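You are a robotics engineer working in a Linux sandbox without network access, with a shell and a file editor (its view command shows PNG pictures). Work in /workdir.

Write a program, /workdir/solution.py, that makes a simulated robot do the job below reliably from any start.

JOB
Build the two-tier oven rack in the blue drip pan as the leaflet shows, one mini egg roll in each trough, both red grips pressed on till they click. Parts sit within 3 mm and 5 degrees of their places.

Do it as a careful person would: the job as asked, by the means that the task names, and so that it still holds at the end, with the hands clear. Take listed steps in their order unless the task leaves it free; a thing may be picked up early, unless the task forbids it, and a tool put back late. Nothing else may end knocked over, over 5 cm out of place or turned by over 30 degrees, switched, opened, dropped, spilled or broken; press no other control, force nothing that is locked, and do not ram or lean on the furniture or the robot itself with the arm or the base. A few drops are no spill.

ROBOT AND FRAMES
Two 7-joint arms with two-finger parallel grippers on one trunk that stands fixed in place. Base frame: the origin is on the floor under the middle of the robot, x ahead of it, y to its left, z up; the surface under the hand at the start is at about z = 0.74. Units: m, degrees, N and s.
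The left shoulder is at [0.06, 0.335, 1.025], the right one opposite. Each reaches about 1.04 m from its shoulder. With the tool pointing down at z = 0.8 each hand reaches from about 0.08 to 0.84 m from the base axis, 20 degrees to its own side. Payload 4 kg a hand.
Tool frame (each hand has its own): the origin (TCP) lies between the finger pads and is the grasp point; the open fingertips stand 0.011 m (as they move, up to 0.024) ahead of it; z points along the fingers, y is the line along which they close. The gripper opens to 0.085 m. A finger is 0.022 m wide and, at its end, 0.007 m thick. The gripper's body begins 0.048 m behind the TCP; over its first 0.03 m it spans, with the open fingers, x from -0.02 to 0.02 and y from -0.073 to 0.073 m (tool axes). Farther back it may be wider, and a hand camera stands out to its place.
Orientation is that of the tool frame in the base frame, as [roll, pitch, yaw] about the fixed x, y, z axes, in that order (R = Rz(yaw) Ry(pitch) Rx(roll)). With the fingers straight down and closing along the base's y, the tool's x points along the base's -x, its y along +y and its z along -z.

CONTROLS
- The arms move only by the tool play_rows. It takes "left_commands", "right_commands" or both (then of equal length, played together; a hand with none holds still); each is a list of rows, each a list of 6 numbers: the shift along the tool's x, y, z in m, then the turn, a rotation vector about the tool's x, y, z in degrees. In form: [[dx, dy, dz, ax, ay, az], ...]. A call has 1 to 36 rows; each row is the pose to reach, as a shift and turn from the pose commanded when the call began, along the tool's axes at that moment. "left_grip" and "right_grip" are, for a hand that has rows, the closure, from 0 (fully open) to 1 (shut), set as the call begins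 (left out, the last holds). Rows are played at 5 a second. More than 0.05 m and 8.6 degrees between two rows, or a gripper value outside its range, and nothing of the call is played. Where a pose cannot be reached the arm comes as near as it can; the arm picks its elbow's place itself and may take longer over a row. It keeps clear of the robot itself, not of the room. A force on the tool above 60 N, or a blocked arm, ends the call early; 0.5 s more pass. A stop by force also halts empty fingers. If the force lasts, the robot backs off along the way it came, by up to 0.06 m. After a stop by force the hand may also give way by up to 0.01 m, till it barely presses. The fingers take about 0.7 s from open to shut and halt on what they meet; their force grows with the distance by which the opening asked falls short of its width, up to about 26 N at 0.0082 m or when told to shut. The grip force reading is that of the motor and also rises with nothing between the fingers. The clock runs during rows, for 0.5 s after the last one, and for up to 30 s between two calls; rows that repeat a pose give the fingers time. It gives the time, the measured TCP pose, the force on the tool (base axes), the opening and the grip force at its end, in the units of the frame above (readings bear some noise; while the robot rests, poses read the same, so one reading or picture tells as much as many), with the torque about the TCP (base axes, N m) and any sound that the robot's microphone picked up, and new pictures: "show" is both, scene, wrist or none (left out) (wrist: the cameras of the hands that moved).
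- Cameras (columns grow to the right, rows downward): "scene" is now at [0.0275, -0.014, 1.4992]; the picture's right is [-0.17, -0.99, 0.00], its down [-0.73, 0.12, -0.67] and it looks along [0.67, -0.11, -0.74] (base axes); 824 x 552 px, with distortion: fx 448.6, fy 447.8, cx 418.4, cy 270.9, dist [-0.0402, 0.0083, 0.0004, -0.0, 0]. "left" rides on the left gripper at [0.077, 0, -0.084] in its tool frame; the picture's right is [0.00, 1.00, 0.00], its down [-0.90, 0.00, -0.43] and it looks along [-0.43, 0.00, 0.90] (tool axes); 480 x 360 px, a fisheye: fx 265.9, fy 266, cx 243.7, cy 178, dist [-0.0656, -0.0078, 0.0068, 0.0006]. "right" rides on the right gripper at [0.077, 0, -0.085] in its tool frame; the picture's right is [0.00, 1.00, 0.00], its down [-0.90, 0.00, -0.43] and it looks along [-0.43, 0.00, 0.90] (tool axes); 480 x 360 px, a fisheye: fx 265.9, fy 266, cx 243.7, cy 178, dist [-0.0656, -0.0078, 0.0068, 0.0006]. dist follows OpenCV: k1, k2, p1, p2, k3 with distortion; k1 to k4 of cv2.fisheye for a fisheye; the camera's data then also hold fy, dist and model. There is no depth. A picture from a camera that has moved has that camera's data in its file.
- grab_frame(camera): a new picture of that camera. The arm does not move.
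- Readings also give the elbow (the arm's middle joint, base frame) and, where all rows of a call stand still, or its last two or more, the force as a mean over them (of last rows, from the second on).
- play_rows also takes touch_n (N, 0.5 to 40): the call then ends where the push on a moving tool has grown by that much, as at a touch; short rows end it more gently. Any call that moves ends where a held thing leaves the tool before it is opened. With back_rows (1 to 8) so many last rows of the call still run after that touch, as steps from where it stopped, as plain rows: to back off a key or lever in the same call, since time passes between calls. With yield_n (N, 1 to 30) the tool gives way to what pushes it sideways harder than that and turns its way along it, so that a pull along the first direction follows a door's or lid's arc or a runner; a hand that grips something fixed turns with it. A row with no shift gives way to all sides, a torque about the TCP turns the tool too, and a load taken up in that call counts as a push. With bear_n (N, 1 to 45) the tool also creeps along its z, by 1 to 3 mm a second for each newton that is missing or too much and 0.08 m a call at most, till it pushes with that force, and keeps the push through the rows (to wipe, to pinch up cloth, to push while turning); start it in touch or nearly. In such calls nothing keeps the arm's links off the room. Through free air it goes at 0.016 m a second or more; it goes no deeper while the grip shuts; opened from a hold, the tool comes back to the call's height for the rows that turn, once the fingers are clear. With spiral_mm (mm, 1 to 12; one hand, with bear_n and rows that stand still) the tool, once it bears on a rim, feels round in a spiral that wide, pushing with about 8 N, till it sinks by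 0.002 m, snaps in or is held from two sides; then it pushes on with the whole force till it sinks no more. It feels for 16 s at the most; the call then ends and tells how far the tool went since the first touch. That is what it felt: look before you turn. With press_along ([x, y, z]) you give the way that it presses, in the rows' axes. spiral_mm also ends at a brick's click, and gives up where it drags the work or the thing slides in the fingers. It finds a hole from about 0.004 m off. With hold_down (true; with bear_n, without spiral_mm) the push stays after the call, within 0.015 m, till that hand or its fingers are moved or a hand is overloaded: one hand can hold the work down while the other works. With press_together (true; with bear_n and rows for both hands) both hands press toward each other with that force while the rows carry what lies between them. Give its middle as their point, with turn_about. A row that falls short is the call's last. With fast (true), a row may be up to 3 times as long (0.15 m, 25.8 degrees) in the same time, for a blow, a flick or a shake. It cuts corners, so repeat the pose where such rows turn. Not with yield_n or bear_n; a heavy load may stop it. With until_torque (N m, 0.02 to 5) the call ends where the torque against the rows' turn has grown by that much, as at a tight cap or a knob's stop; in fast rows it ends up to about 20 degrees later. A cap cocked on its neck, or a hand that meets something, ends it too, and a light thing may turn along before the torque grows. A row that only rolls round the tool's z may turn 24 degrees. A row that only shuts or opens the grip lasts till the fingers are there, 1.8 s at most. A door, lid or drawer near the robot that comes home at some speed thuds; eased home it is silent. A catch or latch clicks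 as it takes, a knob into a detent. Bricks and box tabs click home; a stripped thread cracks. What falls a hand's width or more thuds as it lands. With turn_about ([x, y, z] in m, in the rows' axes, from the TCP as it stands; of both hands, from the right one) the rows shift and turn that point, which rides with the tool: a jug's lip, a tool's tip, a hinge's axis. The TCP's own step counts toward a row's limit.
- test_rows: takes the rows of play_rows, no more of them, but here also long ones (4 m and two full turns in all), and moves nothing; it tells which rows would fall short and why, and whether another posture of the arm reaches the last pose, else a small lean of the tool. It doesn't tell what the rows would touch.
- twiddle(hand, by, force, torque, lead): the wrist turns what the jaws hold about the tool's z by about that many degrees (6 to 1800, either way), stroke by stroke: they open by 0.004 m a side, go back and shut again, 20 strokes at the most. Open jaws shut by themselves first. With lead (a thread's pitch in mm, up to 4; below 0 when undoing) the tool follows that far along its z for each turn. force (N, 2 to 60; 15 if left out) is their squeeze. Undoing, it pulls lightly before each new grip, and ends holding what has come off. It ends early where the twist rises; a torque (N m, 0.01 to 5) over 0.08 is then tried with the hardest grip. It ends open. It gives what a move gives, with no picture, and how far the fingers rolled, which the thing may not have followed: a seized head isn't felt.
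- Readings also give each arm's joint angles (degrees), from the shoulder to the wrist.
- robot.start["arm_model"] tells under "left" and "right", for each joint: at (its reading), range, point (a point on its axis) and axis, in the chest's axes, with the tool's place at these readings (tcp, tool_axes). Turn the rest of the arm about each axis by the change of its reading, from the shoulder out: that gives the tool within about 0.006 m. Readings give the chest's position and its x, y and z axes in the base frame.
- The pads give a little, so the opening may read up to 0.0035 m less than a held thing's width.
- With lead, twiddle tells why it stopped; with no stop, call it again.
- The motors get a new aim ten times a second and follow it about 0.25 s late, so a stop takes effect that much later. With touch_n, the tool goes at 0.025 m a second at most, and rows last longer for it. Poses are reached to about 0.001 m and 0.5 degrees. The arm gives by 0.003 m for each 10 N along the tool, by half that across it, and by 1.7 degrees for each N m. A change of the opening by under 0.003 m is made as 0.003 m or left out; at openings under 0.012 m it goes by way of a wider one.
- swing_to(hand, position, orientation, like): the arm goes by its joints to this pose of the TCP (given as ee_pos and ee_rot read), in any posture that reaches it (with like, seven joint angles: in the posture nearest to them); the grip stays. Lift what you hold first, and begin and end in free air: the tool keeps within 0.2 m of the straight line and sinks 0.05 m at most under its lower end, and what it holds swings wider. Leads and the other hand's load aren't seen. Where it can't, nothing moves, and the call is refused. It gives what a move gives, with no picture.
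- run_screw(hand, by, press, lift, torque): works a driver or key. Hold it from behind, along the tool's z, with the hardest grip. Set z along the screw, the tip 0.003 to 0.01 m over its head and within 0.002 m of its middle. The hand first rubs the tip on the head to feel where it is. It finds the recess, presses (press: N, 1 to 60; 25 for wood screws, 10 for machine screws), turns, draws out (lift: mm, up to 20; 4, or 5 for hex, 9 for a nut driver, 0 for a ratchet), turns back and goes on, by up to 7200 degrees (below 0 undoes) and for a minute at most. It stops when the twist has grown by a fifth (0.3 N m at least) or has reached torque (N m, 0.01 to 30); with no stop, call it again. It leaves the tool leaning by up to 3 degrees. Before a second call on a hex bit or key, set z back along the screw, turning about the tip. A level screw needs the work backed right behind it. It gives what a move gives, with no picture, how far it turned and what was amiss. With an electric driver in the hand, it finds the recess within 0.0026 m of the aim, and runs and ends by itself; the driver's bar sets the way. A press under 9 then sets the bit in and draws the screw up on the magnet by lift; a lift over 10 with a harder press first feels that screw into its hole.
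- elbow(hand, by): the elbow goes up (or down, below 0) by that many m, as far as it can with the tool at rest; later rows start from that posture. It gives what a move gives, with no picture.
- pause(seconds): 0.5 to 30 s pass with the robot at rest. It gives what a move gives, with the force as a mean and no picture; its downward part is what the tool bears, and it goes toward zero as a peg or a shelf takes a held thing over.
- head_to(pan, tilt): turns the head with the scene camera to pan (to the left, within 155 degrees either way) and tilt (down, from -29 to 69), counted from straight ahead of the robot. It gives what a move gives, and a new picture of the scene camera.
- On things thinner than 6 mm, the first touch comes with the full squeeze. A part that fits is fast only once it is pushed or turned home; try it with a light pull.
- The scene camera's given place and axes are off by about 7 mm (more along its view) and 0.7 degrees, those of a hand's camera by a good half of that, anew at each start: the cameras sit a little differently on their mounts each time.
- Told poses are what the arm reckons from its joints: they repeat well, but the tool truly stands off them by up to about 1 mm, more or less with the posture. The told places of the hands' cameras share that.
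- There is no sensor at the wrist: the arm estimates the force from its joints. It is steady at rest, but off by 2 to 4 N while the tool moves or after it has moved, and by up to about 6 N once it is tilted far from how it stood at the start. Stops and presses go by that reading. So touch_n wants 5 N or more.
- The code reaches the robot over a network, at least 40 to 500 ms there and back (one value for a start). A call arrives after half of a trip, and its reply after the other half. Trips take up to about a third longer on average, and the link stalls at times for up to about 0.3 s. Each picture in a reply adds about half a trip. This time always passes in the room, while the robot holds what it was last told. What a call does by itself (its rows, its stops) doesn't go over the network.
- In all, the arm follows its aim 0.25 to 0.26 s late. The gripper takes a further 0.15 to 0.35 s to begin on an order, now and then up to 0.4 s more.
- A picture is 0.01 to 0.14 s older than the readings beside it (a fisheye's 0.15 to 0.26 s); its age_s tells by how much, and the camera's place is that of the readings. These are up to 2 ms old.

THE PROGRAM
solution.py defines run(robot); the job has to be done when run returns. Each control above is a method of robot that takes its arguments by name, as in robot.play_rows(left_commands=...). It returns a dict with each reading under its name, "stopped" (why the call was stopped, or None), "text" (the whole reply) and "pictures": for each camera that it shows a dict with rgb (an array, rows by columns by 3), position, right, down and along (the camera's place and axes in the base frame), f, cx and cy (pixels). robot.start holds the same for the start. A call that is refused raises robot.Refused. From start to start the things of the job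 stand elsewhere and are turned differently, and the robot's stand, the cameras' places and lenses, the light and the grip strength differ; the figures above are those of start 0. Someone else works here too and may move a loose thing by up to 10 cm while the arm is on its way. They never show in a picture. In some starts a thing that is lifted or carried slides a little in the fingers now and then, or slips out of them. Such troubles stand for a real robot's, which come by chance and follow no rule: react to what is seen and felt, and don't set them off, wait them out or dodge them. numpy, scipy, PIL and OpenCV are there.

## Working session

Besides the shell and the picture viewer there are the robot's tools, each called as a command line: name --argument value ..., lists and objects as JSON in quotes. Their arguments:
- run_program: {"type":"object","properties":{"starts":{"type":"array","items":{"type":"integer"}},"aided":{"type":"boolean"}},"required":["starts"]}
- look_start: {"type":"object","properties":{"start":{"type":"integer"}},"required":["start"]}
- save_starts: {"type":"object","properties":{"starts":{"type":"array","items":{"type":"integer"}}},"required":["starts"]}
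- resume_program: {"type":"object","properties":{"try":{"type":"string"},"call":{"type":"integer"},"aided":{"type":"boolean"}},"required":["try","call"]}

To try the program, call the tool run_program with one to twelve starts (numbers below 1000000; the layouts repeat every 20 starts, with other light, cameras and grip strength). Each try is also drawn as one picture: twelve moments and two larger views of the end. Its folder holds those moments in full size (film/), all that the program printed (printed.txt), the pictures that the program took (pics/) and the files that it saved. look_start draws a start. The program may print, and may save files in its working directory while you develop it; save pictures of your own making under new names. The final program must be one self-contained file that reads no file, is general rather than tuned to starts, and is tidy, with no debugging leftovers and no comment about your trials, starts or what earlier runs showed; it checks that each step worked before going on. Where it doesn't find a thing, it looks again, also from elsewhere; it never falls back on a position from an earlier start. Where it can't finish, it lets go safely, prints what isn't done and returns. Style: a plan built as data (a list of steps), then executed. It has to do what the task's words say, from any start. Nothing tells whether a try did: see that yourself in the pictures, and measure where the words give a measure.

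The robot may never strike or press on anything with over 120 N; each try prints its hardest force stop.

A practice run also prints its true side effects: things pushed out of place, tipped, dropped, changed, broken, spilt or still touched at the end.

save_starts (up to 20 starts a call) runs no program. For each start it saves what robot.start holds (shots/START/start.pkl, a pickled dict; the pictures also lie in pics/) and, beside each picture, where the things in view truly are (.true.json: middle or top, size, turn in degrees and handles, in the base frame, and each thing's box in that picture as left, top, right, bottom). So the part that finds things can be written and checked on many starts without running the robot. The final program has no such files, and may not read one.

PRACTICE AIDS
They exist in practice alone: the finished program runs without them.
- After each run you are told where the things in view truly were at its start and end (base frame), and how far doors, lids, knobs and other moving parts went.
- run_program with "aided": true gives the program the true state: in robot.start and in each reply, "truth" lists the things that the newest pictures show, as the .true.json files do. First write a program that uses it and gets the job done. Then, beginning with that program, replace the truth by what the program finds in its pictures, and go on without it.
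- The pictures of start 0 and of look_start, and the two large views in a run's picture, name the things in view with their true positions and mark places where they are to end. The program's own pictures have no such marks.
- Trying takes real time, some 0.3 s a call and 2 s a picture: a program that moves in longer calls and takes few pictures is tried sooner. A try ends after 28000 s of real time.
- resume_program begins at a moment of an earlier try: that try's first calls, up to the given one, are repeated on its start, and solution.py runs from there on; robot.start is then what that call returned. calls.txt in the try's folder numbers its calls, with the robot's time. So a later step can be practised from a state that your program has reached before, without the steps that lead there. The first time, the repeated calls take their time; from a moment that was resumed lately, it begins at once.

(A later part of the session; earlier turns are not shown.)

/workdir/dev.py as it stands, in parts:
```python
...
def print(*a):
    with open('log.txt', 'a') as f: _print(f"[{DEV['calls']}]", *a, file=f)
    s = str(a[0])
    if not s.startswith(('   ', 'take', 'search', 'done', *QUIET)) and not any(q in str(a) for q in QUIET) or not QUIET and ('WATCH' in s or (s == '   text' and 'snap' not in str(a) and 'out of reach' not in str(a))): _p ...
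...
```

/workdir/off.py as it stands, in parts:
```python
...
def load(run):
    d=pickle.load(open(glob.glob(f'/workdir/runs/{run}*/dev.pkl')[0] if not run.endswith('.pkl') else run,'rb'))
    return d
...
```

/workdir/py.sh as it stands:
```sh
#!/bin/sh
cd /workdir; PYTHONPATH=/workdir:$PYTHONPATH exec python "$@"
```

```bash
cd /workdir && cp -r src src_c10 && cat src/a_geometry.py src/b_shapes.py && cat ed.py
```

```text
"""Builds the two-tier egg roll rack in its drip pan with the right arm and that hand's camera.

Parts are found by matching their outlines to the camera's pictures. Every step of PLAN looks at its
part, chooses a grasp that suits both ends of the move, seats the part by touch and looks at the result.
"""
from collections import Counter
from contextlib import suppress
from dataclasses import dataclass, replace
from functools import cache
from itertools import product, takewhile
from operator import itemgetter

import cv2
import numpy as np
from numpy.linalg import inv, norm
from scipy.linalg import block_diag
from scipy.spatial.transform import Rotation

MM = 1e-3
TABLE = 0.74
X, Y, Z = np.eye(3)


class Trouble(Exception):
    """Something did not go as planned; the step starts over from a fresh look."""


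# ---------------------------------------------------------------- poses (4 x 4 matrices)

def moved(offset):
    pose = np.eye(4)
    pose[:3, 3] = offset
    return pose


def turned(axes, degrees):
    pose = np.eye(4)
    pose[:3, :3] = Rotation.from_euler(axes, degrees, degrees=True).as_matrix()
    return pose


def nudged(twist):
    """The pose of a shift in m followed by a rotation vector in degrees."""
    pose = moved(twist[:3])
    pose[:3, :3] = Rotation.from_rotvec(twist[3:6], degrees=True).as_matrix()
    return pose


def twist_of(pose):
    return np.r_[pose[:3, 3], Rotation.from_matrix(pose[:3, :3]).as_rotvec(degrees=True)]


def carried(pose, points):
    return points @ pose[:3, :3].T + pose[:3, 3]


def raised(pose, height):
    return moved(height * Z) @ pose


def backed(tool, distance):
    return tool @ moved(-distance * Z)


def apart(a, b):
    """Distance in m and angle in degrees between two poses."""
    twist = twist_of(inv(a) @ b)
    return norm(twist[:3]), norm(twist[3:])


def close(a, b, distance, angle):
    return all(np.less(apart(a, b), (distance, angle)))


def near_angle(angle, middle):
    return (angle - middle + 180) % 360 - 180 + middle


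def beyond(value, low, high, scale):
    """A cost that is zero between low and high and reaches one at scale outside them."""
    return (np.maximum(0, np.maximum(low - value, value - high)) / scale) ** 2


# ---------------------------------------------------------------- shapes (convex pieces, given in mm)

def box(xs, ys, zs):
    return np.array(list(product(xs, ys, zs))) * MM


def rings(x, y, *levels):
    """Upright circles about (x, y), one for each (z, radius)."""
    angles = np.radians(np.arange(0, 360, 18))
    return np.array([(x + r * np.cos(a), y + r * np.sin(a), z) for z, r in levels for a in angles]) * MM


def rounded(half_x, half_y, radius, z):
    angles = np.radians([0, 22, 45, 68, 90])
    return np.array([(sx * (half_x - radius + radius * np.cos(a)), sy * (half_y - radius + radius * np.sin(a)), z)
                     for sx, sy, a in product((1, -1), (1, -1), angles)]) * MM


def wire(corners, radius):
    """One piece for each straight stretch of a bent wire."""
    corners = np.array(corners, float)
    pieces = []
    for start, end in zip(corners, corners[1:]):
        section = Rotation.align_vectors([end - start], [Z])[0].apply(rings(0, 0, (0, radius))[::2])
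        pieces.append(np.vstack([section + start * MM, section + end * MM]))
    return pieces


SOCKETS = [(100, 58), (-100, 58), (-100, -58), (100, -58)]
LEG_PLACES = [(x, y, 49) for x, y in SOCKETS]


def rack_bars(levels, inner=0):
    sides = [box((-100, 100), (y - 1.6, y + 1.6), levels) for y in (-58, 58)]
    return sides + [box((x - 1.6, x + 1.6), (np.sign(y) * inner, y), levels) for x, y in SOCKETS]


def rack_wires(radius, low, high):
    xs = [-100, *range(-88, 89, 22), 100]
    return [piece for y in (-25, 25)
            for piece in wire([(x, y, low if x % 44 == 22 else high) for x in xs], radius)]


def rack_body():
    sockets = [rings(x, y, (0, 8.7), (25.5, 8.7)) for x, y in SOCKETS]
    return sockets + rack_bars((15, 23.3)) + rack_wires(1.6, 6.5, 22)


def rack_handles():
    loop = [(-15.6, 23), (-15.6, 40.6), (-12.6, 43.6), (12.6, 43.6), (15.6, 40.6), (15.6, 23)]
    return [piece for x in (-100, 100) for piece in wire([(x, y, z) for y, z in loop], 1.6)]


def socket_rims():
    return [np.array([(x + r * np.cos(a), y + r * np.sin(a), 25.3) for r in (4.4, 8.7)
                      for a in np.radians(start + np.array([0, 20, 40]))]) * MM
            for x, y in SOCKETS for start in range(0, 360, 40)]


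def rack_tabs(levels):
    return [box((x - 1.6, x + 1.6), (-12, 12), levels) for x in (-100, 100)]


def fingertip(gap):
    """How far the fingertips stand ahead of the TCP at this opening."""
    return 0.011 + 0.935 * (np.sqrt(0.05715 ** 2 - (gap / 2 - 0.0049) ** 2) - 0.04304)


def finger_pieces(gap):
    half, tip = gap / 2 / MM, fingertip(gap) / MM
    links = [[(11, 0, 7.5, tip), (11, 0, 7.5, tip - 38)],
             [(7, 6, 10, tip - 9), (7, 6, 14, tip - 42)],
             [(16, 1, 14, tip - 41), (20, 7 - half, 24 - half, -92)],
             [(14, 12, 31, tip - 45), (14, 12, 33, tip - 56), (14, 30 - half, 70 - half, -78)]]
    return [np.vstack([box((-x, x), (side * (half + inner), side * (half + outer)), (z,))
                       for x, inner, outer, z in link]) for side in (1, -1) for link in links]


PALM = box((-28, 28), (-40, 40), (-64, -90))
BODY = np.vstack([PALM, rings(0, 0, *[(z, 46) for z in (-100, -130, -180, -240, -310)])[::2],
                  box((66, 88), (-13, 0, 13), (-80, -90)), box((76, 99), (-13, 0, 13), (-101, -112)),
                  box((65, 88), (-46, -23, 0, 23, 46), (-138, -178))])

# Each shade is high on its part and low on whatever the part may lie on.
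WOOD = np.array([190.0, 148.0, 99.0])


def blueness(r, g, b):
    return b - r


def blackness(r, g, b):
    return np.minimum(np.minimum(r, g), b) - 1.5 * np.maximum(np.maximum(r, g), b)


def paleness(r, g, b):
    return -abs(r - b)


def greyness(r, g, b):
    return 2 * (b - 0.52 * r)


def redness(r, g, b):
    return r + b - 2 * g


def creaminess(r, g, b):
    return 3 * np.minimum(g - 0.78 * r, g - b)


@dataclass(frozen=True)
class Hold:
    """One way to take a part: the jaws close along axis, their tips depth past point."""
    axis: tuple
    width: float
    opening: float
    depth: float
    point: tuple = (0, 0, 0)
    slant: float = 0.37      # how steeply the axis may rise


def round_about(axis, first, angles):
    return [tuple(turned(axis, angle)[:3, :3] @ first) for angle in angles]


@dataclass(frozen=True, eq=False)
class Shape:
    name: str
    count: int
    shade: callable
    solid: list              # pieces that fill the part
    rests: list              # poses in which it may be laid out, above the table
    holds: list = ()
    falls: list = ()         # poses in which it lies after a fall, where they are other ones
    rescues: list = ()       # further holds, to get it out from among other things
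    faces: list = None       # pieces that show its shade, where the rest only mirrors the room
    glossy: list = ()        # pieces that blur the edge of a face behind which they show
    contrast: float = 0.0    # how much a step in brightness, up or down, counts as its edge
    tone: tuple = (-9, -9)   # the least shade and brightness inside its outline, where others share that outline
    turns: bool = True       # whether its outline shows how it is turned
    proof: float = 0.6       # the share of its outline that has to show as edges
    rounding: float = 0.001
    standoff: float = 0.055  # how far the hand stays back to look at it


def narrow_holds(axes, width, depth, xs, ys, zs):
    """Holds that need little room, about each of these points (in mm)."""
    return [Hold(tuple(axis), width, width + 0.007, depth, tuple(point), 0.7)
            for axis, point in product(axes, box(xs, ys, zs))]


# A rack is built by both wires at its middle; one that has fallen may be taken by any two of its long members.
RACK_HOLDS = [Hold(tuple(Y), 0.054, 0.066, 0.014, (0, 0, 0.022))]
RACK_RESCUES = [Hold(tuple(Y), width, width + 0.012, 0.009, (x, y, 0.022), 0.7)
                for x, (y, width) in product((0, -0.044, 0.044), ((0, 0.054), (-0.0415, 0.0365), (0.0415, 0.0365)))]
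LEG_RESCUES = (narrow_holds(round_about('z', Y, (-25, 0, 25)), 0.015, 0.006, (0,), (0,), (-15, 0, 15))
               + narrow_holds(round_about('z', Y, (-25, 0, 25)), 0.007, 0.005, (0,), (0,), (-36, 36))
               + narrow_holds([Z], 0.074, 0.005, (0,), (-6, 6), (0,)))
GRIP_RESCUES = (narrow_holds([X], 0.016, 0.002, (0,), (-14, 0, 14), (-8, 0, 8))
                + narrow_holds([Y], 0.044, 0.002, (0,), (0,), (-9, 0, 9))
                + narrow_holds([Z], 0.028, 0.002, (0,), (-14, 0, 14), (0,)))
HANDLE_HOLDS = [Hold(tuple(X), 0.0032, 0.016, 0.008, (x, 0, 0.042)) for x in (-0.1, 0.1)]
FLAT, ON_END = turned('y', 90), turned('x', 90)

PAN = Shape('drip pan', 1, blueness,
            [box((-115, 115), (y - 1, y + 1), (0, 17)) for y in (-73, 73)]
            + [box((x - 1, x + 1), (-73, 73), (0, 17)) for x in (-115, 115)], [np.eye(4)],
            faces=[rounded(115.7, 74, 12.5, 17)], glossy=[np.vstack([rounded(115.7, 74, 12.5, z) for z in (1, 17)])],
            proof=0.75)
LOWER = Shape('lower rack', 1, blackness, rack_body() + rack_handles(), [np.eye(4)], RACK_HOLDS,
              rescues=RACK_RESCUES, proof=0.7, standoff=0.11)
LOWER_ON_BLUE = replace(LOWER, shade=paleness, contrast=1.5,
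                        faces=socket_rims() + rack_bars((23,)) + rack_handles() + rack_wires(1.4, 6.8, 22.3))
UPPER = Shape('upper rack', 1, greyness, rack_body() + rack_tabs((23, 43)), [np.eye(4)], RACK_HOLDS,
              faces=[rings(x, y, (25.3, 8.9)) for x, y in SOCKETS] + rack_bars((22.8,), inner=12)
              + rack_wires(1.1, 7.3, 22.7) + rack_tabs((42.8,)), rescues=RACK_RESCUES, standoff=0.1)
ROLL = Shape('egg roll', 8, creaminess,
             [rings(0, 0, *[(side * z, r) for side in (1, -1)
                            for z, r in ((36, 12.9), (41.4, 11.2), (43.8, 7.4))])[:, ::-1]],
             [moved(0.017 * Z)],
             [Hold(axis, 0.025, 0.032, 0.007) for axis in round_about('x', Y, (-20, -15, -11, -7, 7, 11, 15, 20))],
             contrast=1.5, tone=(0.035, 0), rounding=0.012)
LEG = Shape('leg', 4, greyness, [rings(0, 0, (-23, 7.5), (23, 7.5)), rings(0, 0, (-37, 3.5), (37, 3.5))],
            [moved(0.043 * Z)],
            [Hold(axis, 0.015, 0.03, 0.01, (0, 0, 0.005)) for axis in round_about('z', Y, range(0, 180, 10))],
            falls=[moved(0.008 * Z) @ FLAT], faces=[rings(0, 0, (23, 7.5)), rings(0, 0, (36.5, 3))],
            rescues=LEG_RESCUES, contrast=2.0, turns=False, rounding=0.003)
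LEG_LYING = replace(LEG, shade=paleness, contrast=1.0, tone=(-0.25, 0.47), faces=None, turns=True)
GRIP = Shape('red grip', 2, redness,
             [np.vstack([rounded(4 + 4 * np.cos(a), 18 + 4 * np.cos(a), 4 * np.cos(a), side * (10 + 4 * np.sin(a)))
                         for side in (1, -1) for a in np.radians([0, 30, 60, 90])])],
             [moved(0.008 * Z) @ FLAT, moved(0.014 * Z), moved(0.022 * Z) @ ON_END],
             [Hold(tuple(axis), width, opening, depth, slant=0.7) for axis, width, opening, depth in
              ((X, 0.016, 0.03, 0.006), (Y, 0.044, 0.056, 0.005), (Z, 0.028, 0.04, 0.005))],
             rescues=GRIP_RESCUES, rounding=0.004)
FRAMES = (PAN, LOWER, UPPER)


@dataclass(eq=False)
class Part:
    shape: Shape
    local: np.ndarray        # its pose on its base or, while it is loose, in the robot's frame
    base: 'Part' = None      # what it has been built on to
    snags: int = 0           # how often it has been tried

    @property
    def pose(self):
        return self.base.pose @ self.local if self.base else self.local

    @pose.setter
    def pose(self, pose):
        self.local = inv(self.base.pose) @ pose if self.base else pose

    @property
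    def place(self):
        return self.pose[:3, 3]

    @property
    def looks(self):
        if self.shape is LEG and abs(self.pose[2, 2]) < 0.8:
            return LEG_LYING
        return LOWER_ON_BLUE if self.shape is LOWER and self.place[2] > TABLE + 0.002 else self.shape

    @property
    def rest(self):
        """The pose, of those that it can have on the table, that is nearest to how it lies."""
        flips = [turned('xz', angles) for angles in product((0, 180), repeat=2)]
        return max((rest @ flip for rest, flip in product(self.shape.rests, flips)),
                   key=lambda rest: rest[2, :3] @ self.pose[2, :3])

    @property
    def perched(self):
        """Whether it has come to rest on other things."""
        return self.place[2] - self.rest[2, 3] > TABLE + 0.007 or self.rest[2, :3] @ self.pose[2, :3] < 0.985

    @property
    def bottom(self):
        return carried(self.pose, np.vstack(self.shape.solid))[:, 2].min()


def sub(f,a,b,n=1):
    f={'a':'src/a_geometry.py','b':'src/b_shapes.py','c':'src/c_vision.py','d':'src/d_arm.py','e':'src/e_bench.py','f':'src/f_job.py'}.get(f,f)
    s=open(f).read(); assert a in s,(f,a); assert n==0 or s.count(a)==1,(f,a,s.count(a)); open(f,'w').write(s.replace(a,b))
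```

```bash
cd /workdir && ls shots | tr '\n' ' ' && ./py.sh - <<'E'
import json,glob,numpy as np
f=glob.glob('shots/0/pics/*.true.json')+glob.glob('shots/0/*.true.json')
print(f)
d=json.load(open(f[0]))
print(json.dumps(d)[:1500])
E
```

```text
0 1 10 11 12 13 14 15 16 17 18 19 2 3 4 5 6 7 8 9 ['shots/0/pics/000_scene.true.json', 'shots/0/pics/000_right.true.json', 'shots/0/pics/000_left.true.json']
{"time_s": 0.0, "things": [{"name": "blue drip pan", "centre": [0.626, -0.146, 0.749], "size": [0.232, 0.148, 0.018], "yaw": -76.0, "tilt": 0, "foot_top_z": [0.74, 0.758], "box": [367, 263, 490, 346]}, {"name": "black lower rack", "centre": [0.457, -0.426, 0.763], "size": [0.218, 0.134, 0.047], "yaw": -94.0, "tilt": 0, "foot_top_z": [0.74, 0.787], "box": [520, 314, 651, 388]}, {"name": "silver upper rack", "centre": [0.653, -0.443, 0.762], "size": [0.218, 0.134, 0.044], "yaw": -95.0, "tilt": 0, "foot_top_z": [0.74, 0.784], "box": [501, 250, 612, 304]}, {"name": "rack leg", "centre": [0.479, -0.093, 0.783], "size": [0.015, 0.015, 0.074], "yaw": -99.0, "tilt": 0, "foot_top_z": [0.746, 0.82], "box": [411, 342, 418, 364]}, {"name": "rack leg", "centre": [0.473, -0.132, 0.783], "size": [0.015, 0.015, 0.074], "yaw": -99.0, "tilt": 0, "foot_top_z": [0.746, 0.82], "box": [431, 342, 441, 364]}, {"name": "rack leg", "centre": [0.466, -0.172, 0.783], "size": [0.015, 0.015, 0.074], "yaw": -99.0, "tilt": 0, "foot_top_z": [0.746, 0.82], "box": [453, 343, 462, 364]}, {"name": "rack leg", "centre": [0.459, -0.211, 0.783], "size": [0.015, 0.015, 0.074], "yaw": -99.0, "tilt": 0, "foot_top_z": [0.746, 0.82], "box": [473, 343, 484, 365]}, {"name": "mini egg roll", "centre": [0.518, 0.224, 0.757], "size": [0.088, 0.026, 0.026], "yaw": 7.0, "tilt": 0, "foot_top_z": [0.744, 0.77], "box": [239, 346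, 254, 389]}, {"name": "mini egg roll", "centre": [0.524, 0.172, 0.757], "size": [0.088, 0.026, 0.026],
```

```bash
cd /workdir && cat src/d_arm.py && cat dev.py
```

```text
# ---------------------------------------------------------------- reach and clearance
# A stance is [x, y, z, tilt about x, tilt about y, heading]: the camera's side of the hand faces heading.

SHOULDER = np.array([0.06, -0.335, 1.025])
UPPER_ARM, FOREARM, HAND = 0.421, 0.314, 0.309
EASY_HEADING = -155          # the middle of the last joint's travel
EASY_JOINTS = [0, 25, 0, 80, 0, 75, 0]
HOME = (0.47, -0.3, 1.02, 0, 0, -120)
DOWN = turned('y', 180)
CAMERA = np.array([0.077, 0, -0.085])
SIGHT = np.array([-0.31, 0, 0.95])   # a ray of the camera that passes well clear of the fingers


def stance_of(tool, heading=EASY_HEADING):
    quaternion = Rotation.from_matrix((tool @ DOWN)[:3, :3]).as_quat()
    heading = near_angle(2 * np.degrees(np.arctan2(*quaternion[2:])), heading)
    return np.r_[twist_of(tool @ DOWN @ turned('z', -heading))[:5], heading]


def tool_at(stance):
    return nudged(np.r_[stance[:5], 0]) @ turned('z', stance[5]) @ DOWN


def stances_between(corners, stride):
    stances = []
    for start, end in zip(corners, corners[1:]):
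        count = int(max(norm((end - start)[:3]) / stride, (norm((end - start)[3:5]) + abs(end - start)[5]) / 7.5)) + 1
        stances += [*np.linspace(start, end, count + 1)[1:], end]
    return stances


def strain(tool):
    """A cost that grows as this pose takes the arm's joints toward their ends; huge beyond them."""
    arm = tool[:3, 3] - HAND * tool[:3, 2] - SHOULDER
    span, overhead = norm(arm), norm(arm - UPPER_ARM * Z)
    if not 0.272 < span < 0.722:
        return 100 + beyond(span, 0.272, 0.722, 0.01)
    arm /= span
    along = (span ** 2 + FOREARM ** 2 - UPPER_ARM ** 2) / (2 * span * FOREARM)
    side = np.array([-arm[1], arm[0], 0]) / np.hypot(arm[0], arm[1])
    up = (Z - arm[2] * arm) / np.hypot(arm[0], arm[1])
    forearm, across = np.array([[along, -np.sqrt(1 - along ** 2)], [np.sqrt(1 - along ** 2), along]]) @ (arm, up)
    bend = np.degrees(np.arccos(np.clip(forearm @ tool[:3, 2], -1, 1)))
    roll = abs(np.degrees(np.arctan2(side @ tool[:3, 2], -across @ tool[:3, 2])))
    turn = near_angle(np.degrees(np.arctan2(-tool[0, 1], tool[1, 1])) - EASY_HEADING, 0)
    return (beyond(span, 0.33, 0.68, 0.03) + beyond(overhead, 0.35, np.inf, 0.04) + beyond(bend, 25, 100, 10)
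            + beyond(roll, 0, 55, 20) + beyond(turn, -120, 130, 35)
            + 100 * (bend > 115 or roll > 95 or abs(turn) > 172))


@cache
def finger_points(gap):
    return np.vstack([np.linspace(piece[:4], piece[-4:], 5).reshape(-1, 3) for piece in finger_pieces(gap)])


@cache
def blocks(shape):
    """Middles and half sizes of the boxes round a shape's pieces, and points spread over them."""
    low, high = (np.array([end(piece, axis=0) for piece in shape.solid]) for end in (np.min, np.max))
    points = np.array(list(product(*np.linspace(low.min(axis=0), high.max(axis=0), 5).T)))
    return (low + high) / 2, (high - low) / 2, points


def crowding(points, parts, margin):
    """A cost for each part that these points come nearer to than margin."""
    cost = 0
    for part in parts:
        middles, halves, spread = blocks(part.shape)
        local = carried(inv(part.pose), points)
        local = local[((local > spread[0] - margin) & (local < spread[-1] + margin)).all(axis=1)]
        if len(local):
            out = abs(local[:, None] - middles) - halves + part.shape.rounding
            gap = (norm(np.maximum(out, 0), axis=2) + np.minimum(out.max(axis=2), 0)).min() - part.shape.rounding
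            cost += min(beyond(gap, margin, np.inf, margin / 2), 30)
    return cost


# ---------------------------------------------------------------- the arm

class Arm:
    def __init__(self, robot):
        self.robot, self.reading = robot, robot.start
        picture = robot.start['pictures']['right']
        axes = Rotation.from_matrix(np.c_[picture['right'], picture['down'], picture['along']])
        self.lens = Lens(inv(self.tool) @ nudged(np.r_[picture['position'], axes.as_rotvec(degrees=True)]))
        self.aim, self.heard, self.fell_short = self.tool, '', False

    def pose_of(self, side):
        return moved(self.reading[side + '_ee_pos']) @ turned('xyz', self.reading[side + '_ee_rot'])

    @property
    def tool(self):
        return self.pose_of('right')

    @property
    def stance(self):
        return stance_of(self.aim, EASY_HEADING + self.reading['right_joint angles'][6])

    @property
    def gap(self):
        return self.reading['right_finger_gap']

    @property
    def squeeze(self):
        return self.reading['right_gripper_force']

    @property
    def cramped(self):
        """Whether the arm has drifted into a posture in which its joints run out."""
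        joints = self.reading['right_joint angles']
        return self.fell_short or abs(joints[0]) > 150 or joints[1] < -10 or joints[5] < 0

    def play(self, rows, side='right', **options):
        """Plays the rows and tells whether a touch ended them."""
        try:
            self.reading = self.robot.play_rows(**{side + '_commands': np.array(rows, float).tolist()}, **options)
        except self.robot.Refused as refusal:
            raise Trouble(f'a move was refused: {refusal}')
        self.heard += ''.join(line for line in self.reading['text'].splitlines() if line.startswith('heard'))
        stopped = self.reading['stopped']
        if side == 'right':
            self.aim = self.aim @ nudged(rows[-1])
        if stopped or not close(self.aim, self.tool, 0.0015, 0.8):
            self.aim = self.tool
        if stopped and 'spiral_mm' not in options and 'as much as was asked' not in stopped:
            raise Trouble(stopped)
        return bool(stopped)

    def follow(self, corners, stride=0.04, **options):
        """Goes through these stances in straight stretches; tells whether a touch stopped it."""
        tools = [tool_at(stance) for stance in stances_between([self.stance, *corners], stride)]
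        while tools:
            rows = [twist_of(inv(self.aim) @ tool) for tool in tools[:36]]
            rows = list(takewhile(lambda row: norm(row[3:]) < 165, rows))
            if self.play(rows, **options):
                return True
            reached, tools = tools[len(rows) - 1], tools[len(rows):]
            if tools and not close(self.aim, reached, 0.005, 1):
                self.settle(reached)
        return False

    def glide(self, *tools, **options):
        return self.follow([stance_of(tool, self.stance[5]) for tool in tools], **options)

    def settle(self, tool, stride=0.04):
        """Goes straight to this pose, and makes up for what it falls short."""
        for _ in range(3):
            if not close(self.aim, tool, 0.0002, 0.1):
                self.glide(tool, stride=stride)
        if not close(self.tool, tool, 0.004, 3):
            self.fell_short = True
            raise Trouble('the arm did not get there')

    def trim(self, tool):
        """Makes up, on the level, for the little by which the joints have stopped short of this pose."""
        miss = (tool - self.tool)[:3, 3] * (1, 1, 0)
        if 0.0004 < norm(miss) < 0.002:
            self.glide(moved(miss) @ self.aim)

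    def swing(self, side, tool):
        """Swings to this pose by the joints, into the posture that leaves them the most room."""
        angles = Rotation.from_matrix(tool[:3, :3]).as_euler('xyz', degrees=True)
        with suppress(self.robot.Refused):
            self.reading = self.robot.swing_to(hand=side, position=tool[:3, 3].tolist(), orientation=angles.tolist(),
                                               like=EASY_JOINTS)
        self.aim = self.tool

    def go_home(self):
        self.fell_short = False
        self.glide(raised(self.aim, max(0, HOME[2] - self.aim[2, 3])))
        self.swing('right', tool_at(HOME))

    def touch(self, *tools, force, stride=0.002):
        return self.glide(*tools, stride=stride, touch_n=force)

    def feel_to(self, tool):
        start = self.aim
        if self.touch(tool, force=14, stride=0.005):
            self.glide(start)
            raise Trouble('something is in the way')
        self.settle(tool)

    def bear(self, force, rows, **options):
        """Pushes straight down with this force."""
        self.play(np.zeros((rows, 6)), bear_n=force, press_along=(-self.tool[2, :3]).tolist(), **options)

    def open_to(self, gap):
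        self.play(np.zeros((1, 6)), right_grip=closure(gap))

    def look(self):
        self.play(np.zeros((1, 6)), show='wrist')
        return View(self.reading['pictures']['right'], self.tool, self.gap, self.lens)

    def park_left(self, place):
        """Takes the left hand level out of the right one's way."""
        tool = self.pose_of('left')
        shift = tool[:3, :3].T @ np.r_[place - tool[:2, 3], 0]
        self.play(np.linspace(np.zeros(6), np.r_[shift, 0, 0, 0], int(norm(shift) / 0.04) + 2)[1:], side='left')
        if norm(self.pose_of('left')[:2, 3] - place) > 0.08:
            raise Trouble('the left hand is in the way')


def closure(gap):
    return float(np.clip(1 - gap / 0.0852, 0, 1))




# ================================================================ DEV HARNESS
import pickle, time, os
np.set_printoptions(suppress=True, linewidth=200, precision=2)
NAMES = {PAN: 'blue drip pan', LOWER: 'black lower rack', UPPER: 'silver upper rack', LOWER_ON_BLUE: 'black lower rack', ROLL: 'mini egg roll', LEG: 'rack leg', LEG_LYING: 'rack leg', GRIP: 'red grip'}
CENTRE = {PAN: .009, LOWER: .023, LOWER_ON_BLUE: .023, UPPER: .022}
DEV = dict(log=[], n=0, calls=0, truth=[], cases=[], views={}, bench=None, t0=time.process_time())
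_print = print; QUIET = ()
def print(*a):
    with open('log.txt', 'a') as f: _print(f"[{DEV['calls']}]", *a, file=f)
    s = str(a[0])
    if not s.startswith(('   ', 'take', 'search', 'done', *QUIET)) and not any(q in str(a) for q in QUIET) or not QUIET and ('WATCH' in s or (s == '   text' and 'snap' not in str(a) and 'out of reach' not in str(a))): _print(f"[{DEV['calls']}]", *a, flush=True)
def true_of(shape, pose, truth):
    c = carried(pose, np.array([0, 0, CENTRE.get(shape, 0)]))
    L = [t for t in truth if t['name'] == NAMES[shape]]
    if not L: return None
    t = min(L, key=lambda t: norm(t['centre'] - c)); d = (c - t['centre']) * 1e3
    if shape is GRIP and norm(d) > 25: return None
    ax = pose[:3, 1 if shape is GRIP else 0]; yaw = np.degrees(np.arctan2(ax[1], ax[0]))
    if shape is GRIP and t['tilt'] > 45: yaw += 90
    return d, (0 if shape is LEG else near_angle(2 * (yaw - t['yaw']), 0) / 2), t
def err(shape, pose, truth):
    e = true_of(shape, pose, truth)
    return '-' if e is None else '(%.1f %.1f %.1f|%.1f t%d)' % (*e[0], e[1], e[2]['tilt'])
_play = Arm.play
def play(self, rows, side='right', **o):
    DEV['calls'] += 1
    try: return _play(self, rows, side, **o)
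    finally:
        r = self.reading; x = [l[:170] for l in r['text'].split('\n') if not l.startswith(('left_', 'right_', 'chest', 'head pan', 'clock', 'right joints', 'left joints')) and 'as much as was asked' not in l and 'picture' not in l and 'stops so far' not in l]
        if x: print('   text', x)
        j = r['right_joint angles']; DEV['j6'], was = j[5], DEV.get('j6', 90)
        if j[5] < 5 <= was: print('FLIP', stance_of(self.tool), j)
        DEV.setdefault('log', []).append((DEV['calls'], o, len(rows), {k: v for k, v in r.items() if k.startswith('right') or k in ('stopped', 'clock')}))
Arm.play = play
def watch(r):
    T = r.get('truth', []); b = DEV['bench']; old = DEV['truth']
    for t in T:
        L = [o for o in old if o['name'] == t['name']]
        if L and min(norm(np.array(o['centre']) - t['centre']) for o in L) > .008 and not (b.held and NAMES[b.held.shape] == t['name']) and not any(norm(carried(p.pose, np.array([0, 0, CENTRE.get(p.shape, 0)])) - t['centre']) < .005 for p in b.parts) and DEV['calls'] > 40: print('   WATCH', t['name'], t['centre'], t['yaw'], t['tilt'])
    DEV['truth'] = old + T
TAG = {}
_look = Arm.look
def look(self):
    v = _look(self); watch(self.reading); v.truth = self.reading.get('truth', []); v.id = DEV['calls']; b = DEV['bench']; TAG[id(v.picture)] = (v.truth, v.id)
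    DEV['views'][v.id] = dict(picture={**v.picture, 'rgb': cv2.imencode('.png', v.picture['rgb'][..., ::-1])[1]}, tool=v.tool, gap=v.gap, truth=v.truth,
        parts=[(p.shape.name, p.pose.copy(), bool(p.base), p is b.held) for p in b.parts], in_hand=b.in_hand, mount=self.lens.mount.copy(), gains=self.lens.gains)
    e = b.held and true_of(b.held.shape, v.tool @ b.in_hand, v.truth)
    if e and (norm(e[0]) > 3 or 3 < abs(e[1]) < 85 or (abs(e[2]['tilt'] - np.degrees(np.arccos(min(1, abs((v.tool @ b.in_hand)[2, 2]))))) > 3 and b.held.shape in (LOWER, UPPER, LEG))): print('SLID', b.held.shape.name, err(b.held.shape, v.tool @ b.in_hand, v.truth), 'in tool', v.tool[:3, :3].T @ e[0])
    if b.held and v.truth: print('   load', b.held.shape.name, err(b.held.shape, v.tool @ b.in_hand, v.truth), 'gap %.1f F %.1f' % (self.gap * 1e3, self.squeeze))
    return v
Arm.look = look
_match = match
def match(views, shape, pose, slack, covers=(), pivot=None, **k):
    m = _match(views, shape, pose, slack, covers, pivot, **k)
    for v in views: v.truth, v.id = TAG[id(v.picture)]
    truth = [t for v in views for t in v.truth]
    DEV['cases'].append(dict(views=[v.id for v in views], shape=shape.name, pose=pose.copy(), slack=slack, covers=[(p.shape.name, p.pose.copy()) for p in covers], pivot=pivot, k=k, out=(m.pose.copy(), m.share, m.witnesses), gains=views[0].lens.gains, mount=views[0].lens.mount.copy(), lslack=views[0].lens.slack))
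    if len(views) == 1 or 'spans' in k:
        print('   fit', shape.name, 'held' if pivot is not None else '', '%.2f/%d' % (m.share, m.witnesses), 'moved %.1f %.1f' % tuple(np.array(apart(pose, m.pose)) * (1e3, 1)), err(shape, m.pose, truth), *([twist_of(m.lens_offset) * [1e3, 1e3, 1e3, 1, 1, 1], 'table %.4f' % m.pose[2, 3]] if 'spans' in k else []))
    e = true_of(shape, m.pose, truth)
    if CHEAT and len(views) == 1 and e is not None and (not convincing(m) or norm(e[0]) > 5):
        e0 = true_of(shape, pose, truth)
        if e0 is not None and norm(e0[0]) < 4:
            print('   CHEAT', shape.name); m.pose = pose; m.share, m.witnesses = 1, 99
    return m
_search = Bench.search
def search(self, shape, views):
    new = _search(self, shape, views); truth = views[-1].truth + [t for v in views for t in v.truth]; parts = self.loose(shape)
    es = [true_of(shape, p.pose, truth) for p in parts]
    print('search', shape.name, len(parts), 'missing %d' % self.missing(shape), *[err(shape, p.pose, truth) if e else p.place * 1e3 for p, e in zip(parts, es) if e is None or norm(e[0]) > 3], 'cpu %.0f' % (time.process_time() - DEV['t0'])); return new
Bench.search = search
_take = Builder.take
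def take(self, part, move, base=None):
    if move.hold: print('take', part.shape.name, 'cost %.1f' % move.cost, stance_of(part.pose @ move.grasp), '->', stance_of(move.goal @ move.grasp))
    _take(self, part, move, base); print('   took gap %.1f F %.1f' % (self.arm.gap * 1e3, self.arm.squeeze), self.arm.reading['right_joint angles'])
Builder.take = take
_lower = Builder.lower
def lower(self, goal, entry, force):
    r = _lower(self, goal, entry, force); print('   lowered short %.1f' % (r * 1e3), self.arm.reading['right_ft_force'], self.arm.reading['right_joint angles']); return r
Builder.lower = lower
_gauge = Builder.gauge
def gauge(self, goal, entry):
    h = self.in_hand.copy(); _gauge(self, goal, entry); print('GAUGED slide %.1f' % (norm((self.in_hand - h)[:3, 3]) * 1e3))
Builder.gauge = gauge
_round = Bench.look_round
def look_round(self, point, distance):
    views = _round(self, point, distance); T = {t['name']: t for t in DEV['truth']}
    if distance == 0.24 and T:
        import copy
        a, b = T[NAMES[LOWER]], T[NAMES[PAN]]; P = self.sight(self.one(PAN), views, lying(.003, 2)); R = self.sight(self.one(LOWER), views, lying(.003, 2))
        print('   CENTRE true', (np.array(a['centre']) - b['centre'])[:2] * 1e3, near_angle(2 * (a['yaw'] - b['yaw']), 0) / 2, 'seen', (R.pose - P.pose)[:2, 3] * 1e3, '%.1f' % twist_of(inv(P.pose) @ facing(R.pose, P.pose[:3, 0]))[5], '%.2f %.2f' % (P.share, R.share))
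    return views
Bench.look_round = look_round
_unmoved = Builder.unmoved
def unmoved(self, part):
    r = _unmoved(self, part); print('   unmoved', r); return r
Builder.unmoved = unmoved
_swing = Arm.swing
def swing(self, *a):
    DEV['calls'] += 1; _swing(self, *a); print('   swung', self.reading['right_joint angles'])
Arm.swing = swing
_init = Bench.__init__
def init(self, robot):
    _init(self, robot); DEV['bench'] = self
Bench.__init__ = init
_run = run
CHEAT = False
def verdict():
    T = DEV['bench'].arm.robot.head_to(pan=-12, tilt=48)['truth']
    def frame(shape, ref=None):
        t = next(t for t in T if t['name'] == NAMES[shape]); p = moved(np.array(t['centre']) - Z * CENTRE[shape]) @ turned('z', t['yaw'])
        return p if ref is None else facing(p, ref[:3, 0])
    P = frame(PAN); F = {PAN: P, LOWER: frame(LOWER, P), UPPER: frame(UPPER, P)}; up = {PAN: 0, LOWER: 4, UPPER: 76}; out = {}
    for s in PLAN:
        if s.shape is None: continue
        for k, goal in enumerate((F[s.base] @ s.local, raised(P, up[s.base] * MM) @ s.local)):
            goal = goal @ turned('z', FITS[s.shape].yaws[0]) @ turned('z', 90 * (s.shape is GRIP)); e = true_of(s.shape, goal, T)
            if e is None and s.shape is GRIP: continue
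            o = out.setdefault(s.shape.name, [0, 0, 0]); o[k] = max(o[k], norm(e[0]) if e else 99); o[2] = max(o[2], abs(e[1]) if e else 99)
    print('VERDICT', 'ok' if max(max(o[:2]) for o in out.values()) < 3 else 'CHECK', *['%s %.1f/%.1f/%d' % (k, *o) for k, o in out.items()])
def run(robot):
    try: _run(robot)
    finally:
        try: verdict()
        except Exception as e: print('no verdict', repr(e))
        pickle.dump({k: DEV[k] for k in ('cases', 'views', 'log')}, open('dev.pkl', 'wb'))
        print('cpu %.0f' % (time.process_time() - DEV['t0']), 'views', len(DEV['views']))
```

```bash
cd /workdir && ./py.sh - <<'E'
import json,glob,numpy as np
for s in range(20):
    T=json.load(open(f'shots/{s}/pics/000_scene.true.json'))['things']
    p=[t for t in T if t['name']=='blue drip pan'][0]
    a=np.radians(p['yaw']); R=np.array([[np.cos(a),np.sin(a)],[-np.sin(a),np.cos(a)]])
    print(s,[np.round(R@(np.array(t['centre'])-p['centre'])[:2],3).tolist() for t in T if 'grip' in t['name']], [t['tilt'] for t in T if 'grip' in t['name']])
E
```

```text
0 [[-0.026, -0.237]] [90]
1 [[0.053, -0.218]] [90]
2 [[-0.313, -0.245]] [90]
3 [[0.088, -0.174]] [90]
4 [[0.058, -0.126]] [90]
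5 [[-0.153, -0.278]] [90]
6 [[-0.067, 0.147]] [90]
7 [[-0.118, -0.175]] [90]
8 [[-0.123, -0.235]] [90]
9 [[-0.033, -0.209]] [90]
10 [[0.139, -0.196]] [90]
11 [[0.243, -0.217]] [90]
12 [[-0.148, -0.194]] [90]
13 [[0.141, -0.133]] [90]
14 [[-0.076, -0.239]] [90]
15 [[-0.055, -0.202]] [90]
16 [[0.034, -0.192]] [90]
17 [[-0.324, -0.162]] [90]
18 [[0.214, 0.183]] [90]
19 [[0.096, -0.136]] [90]
```

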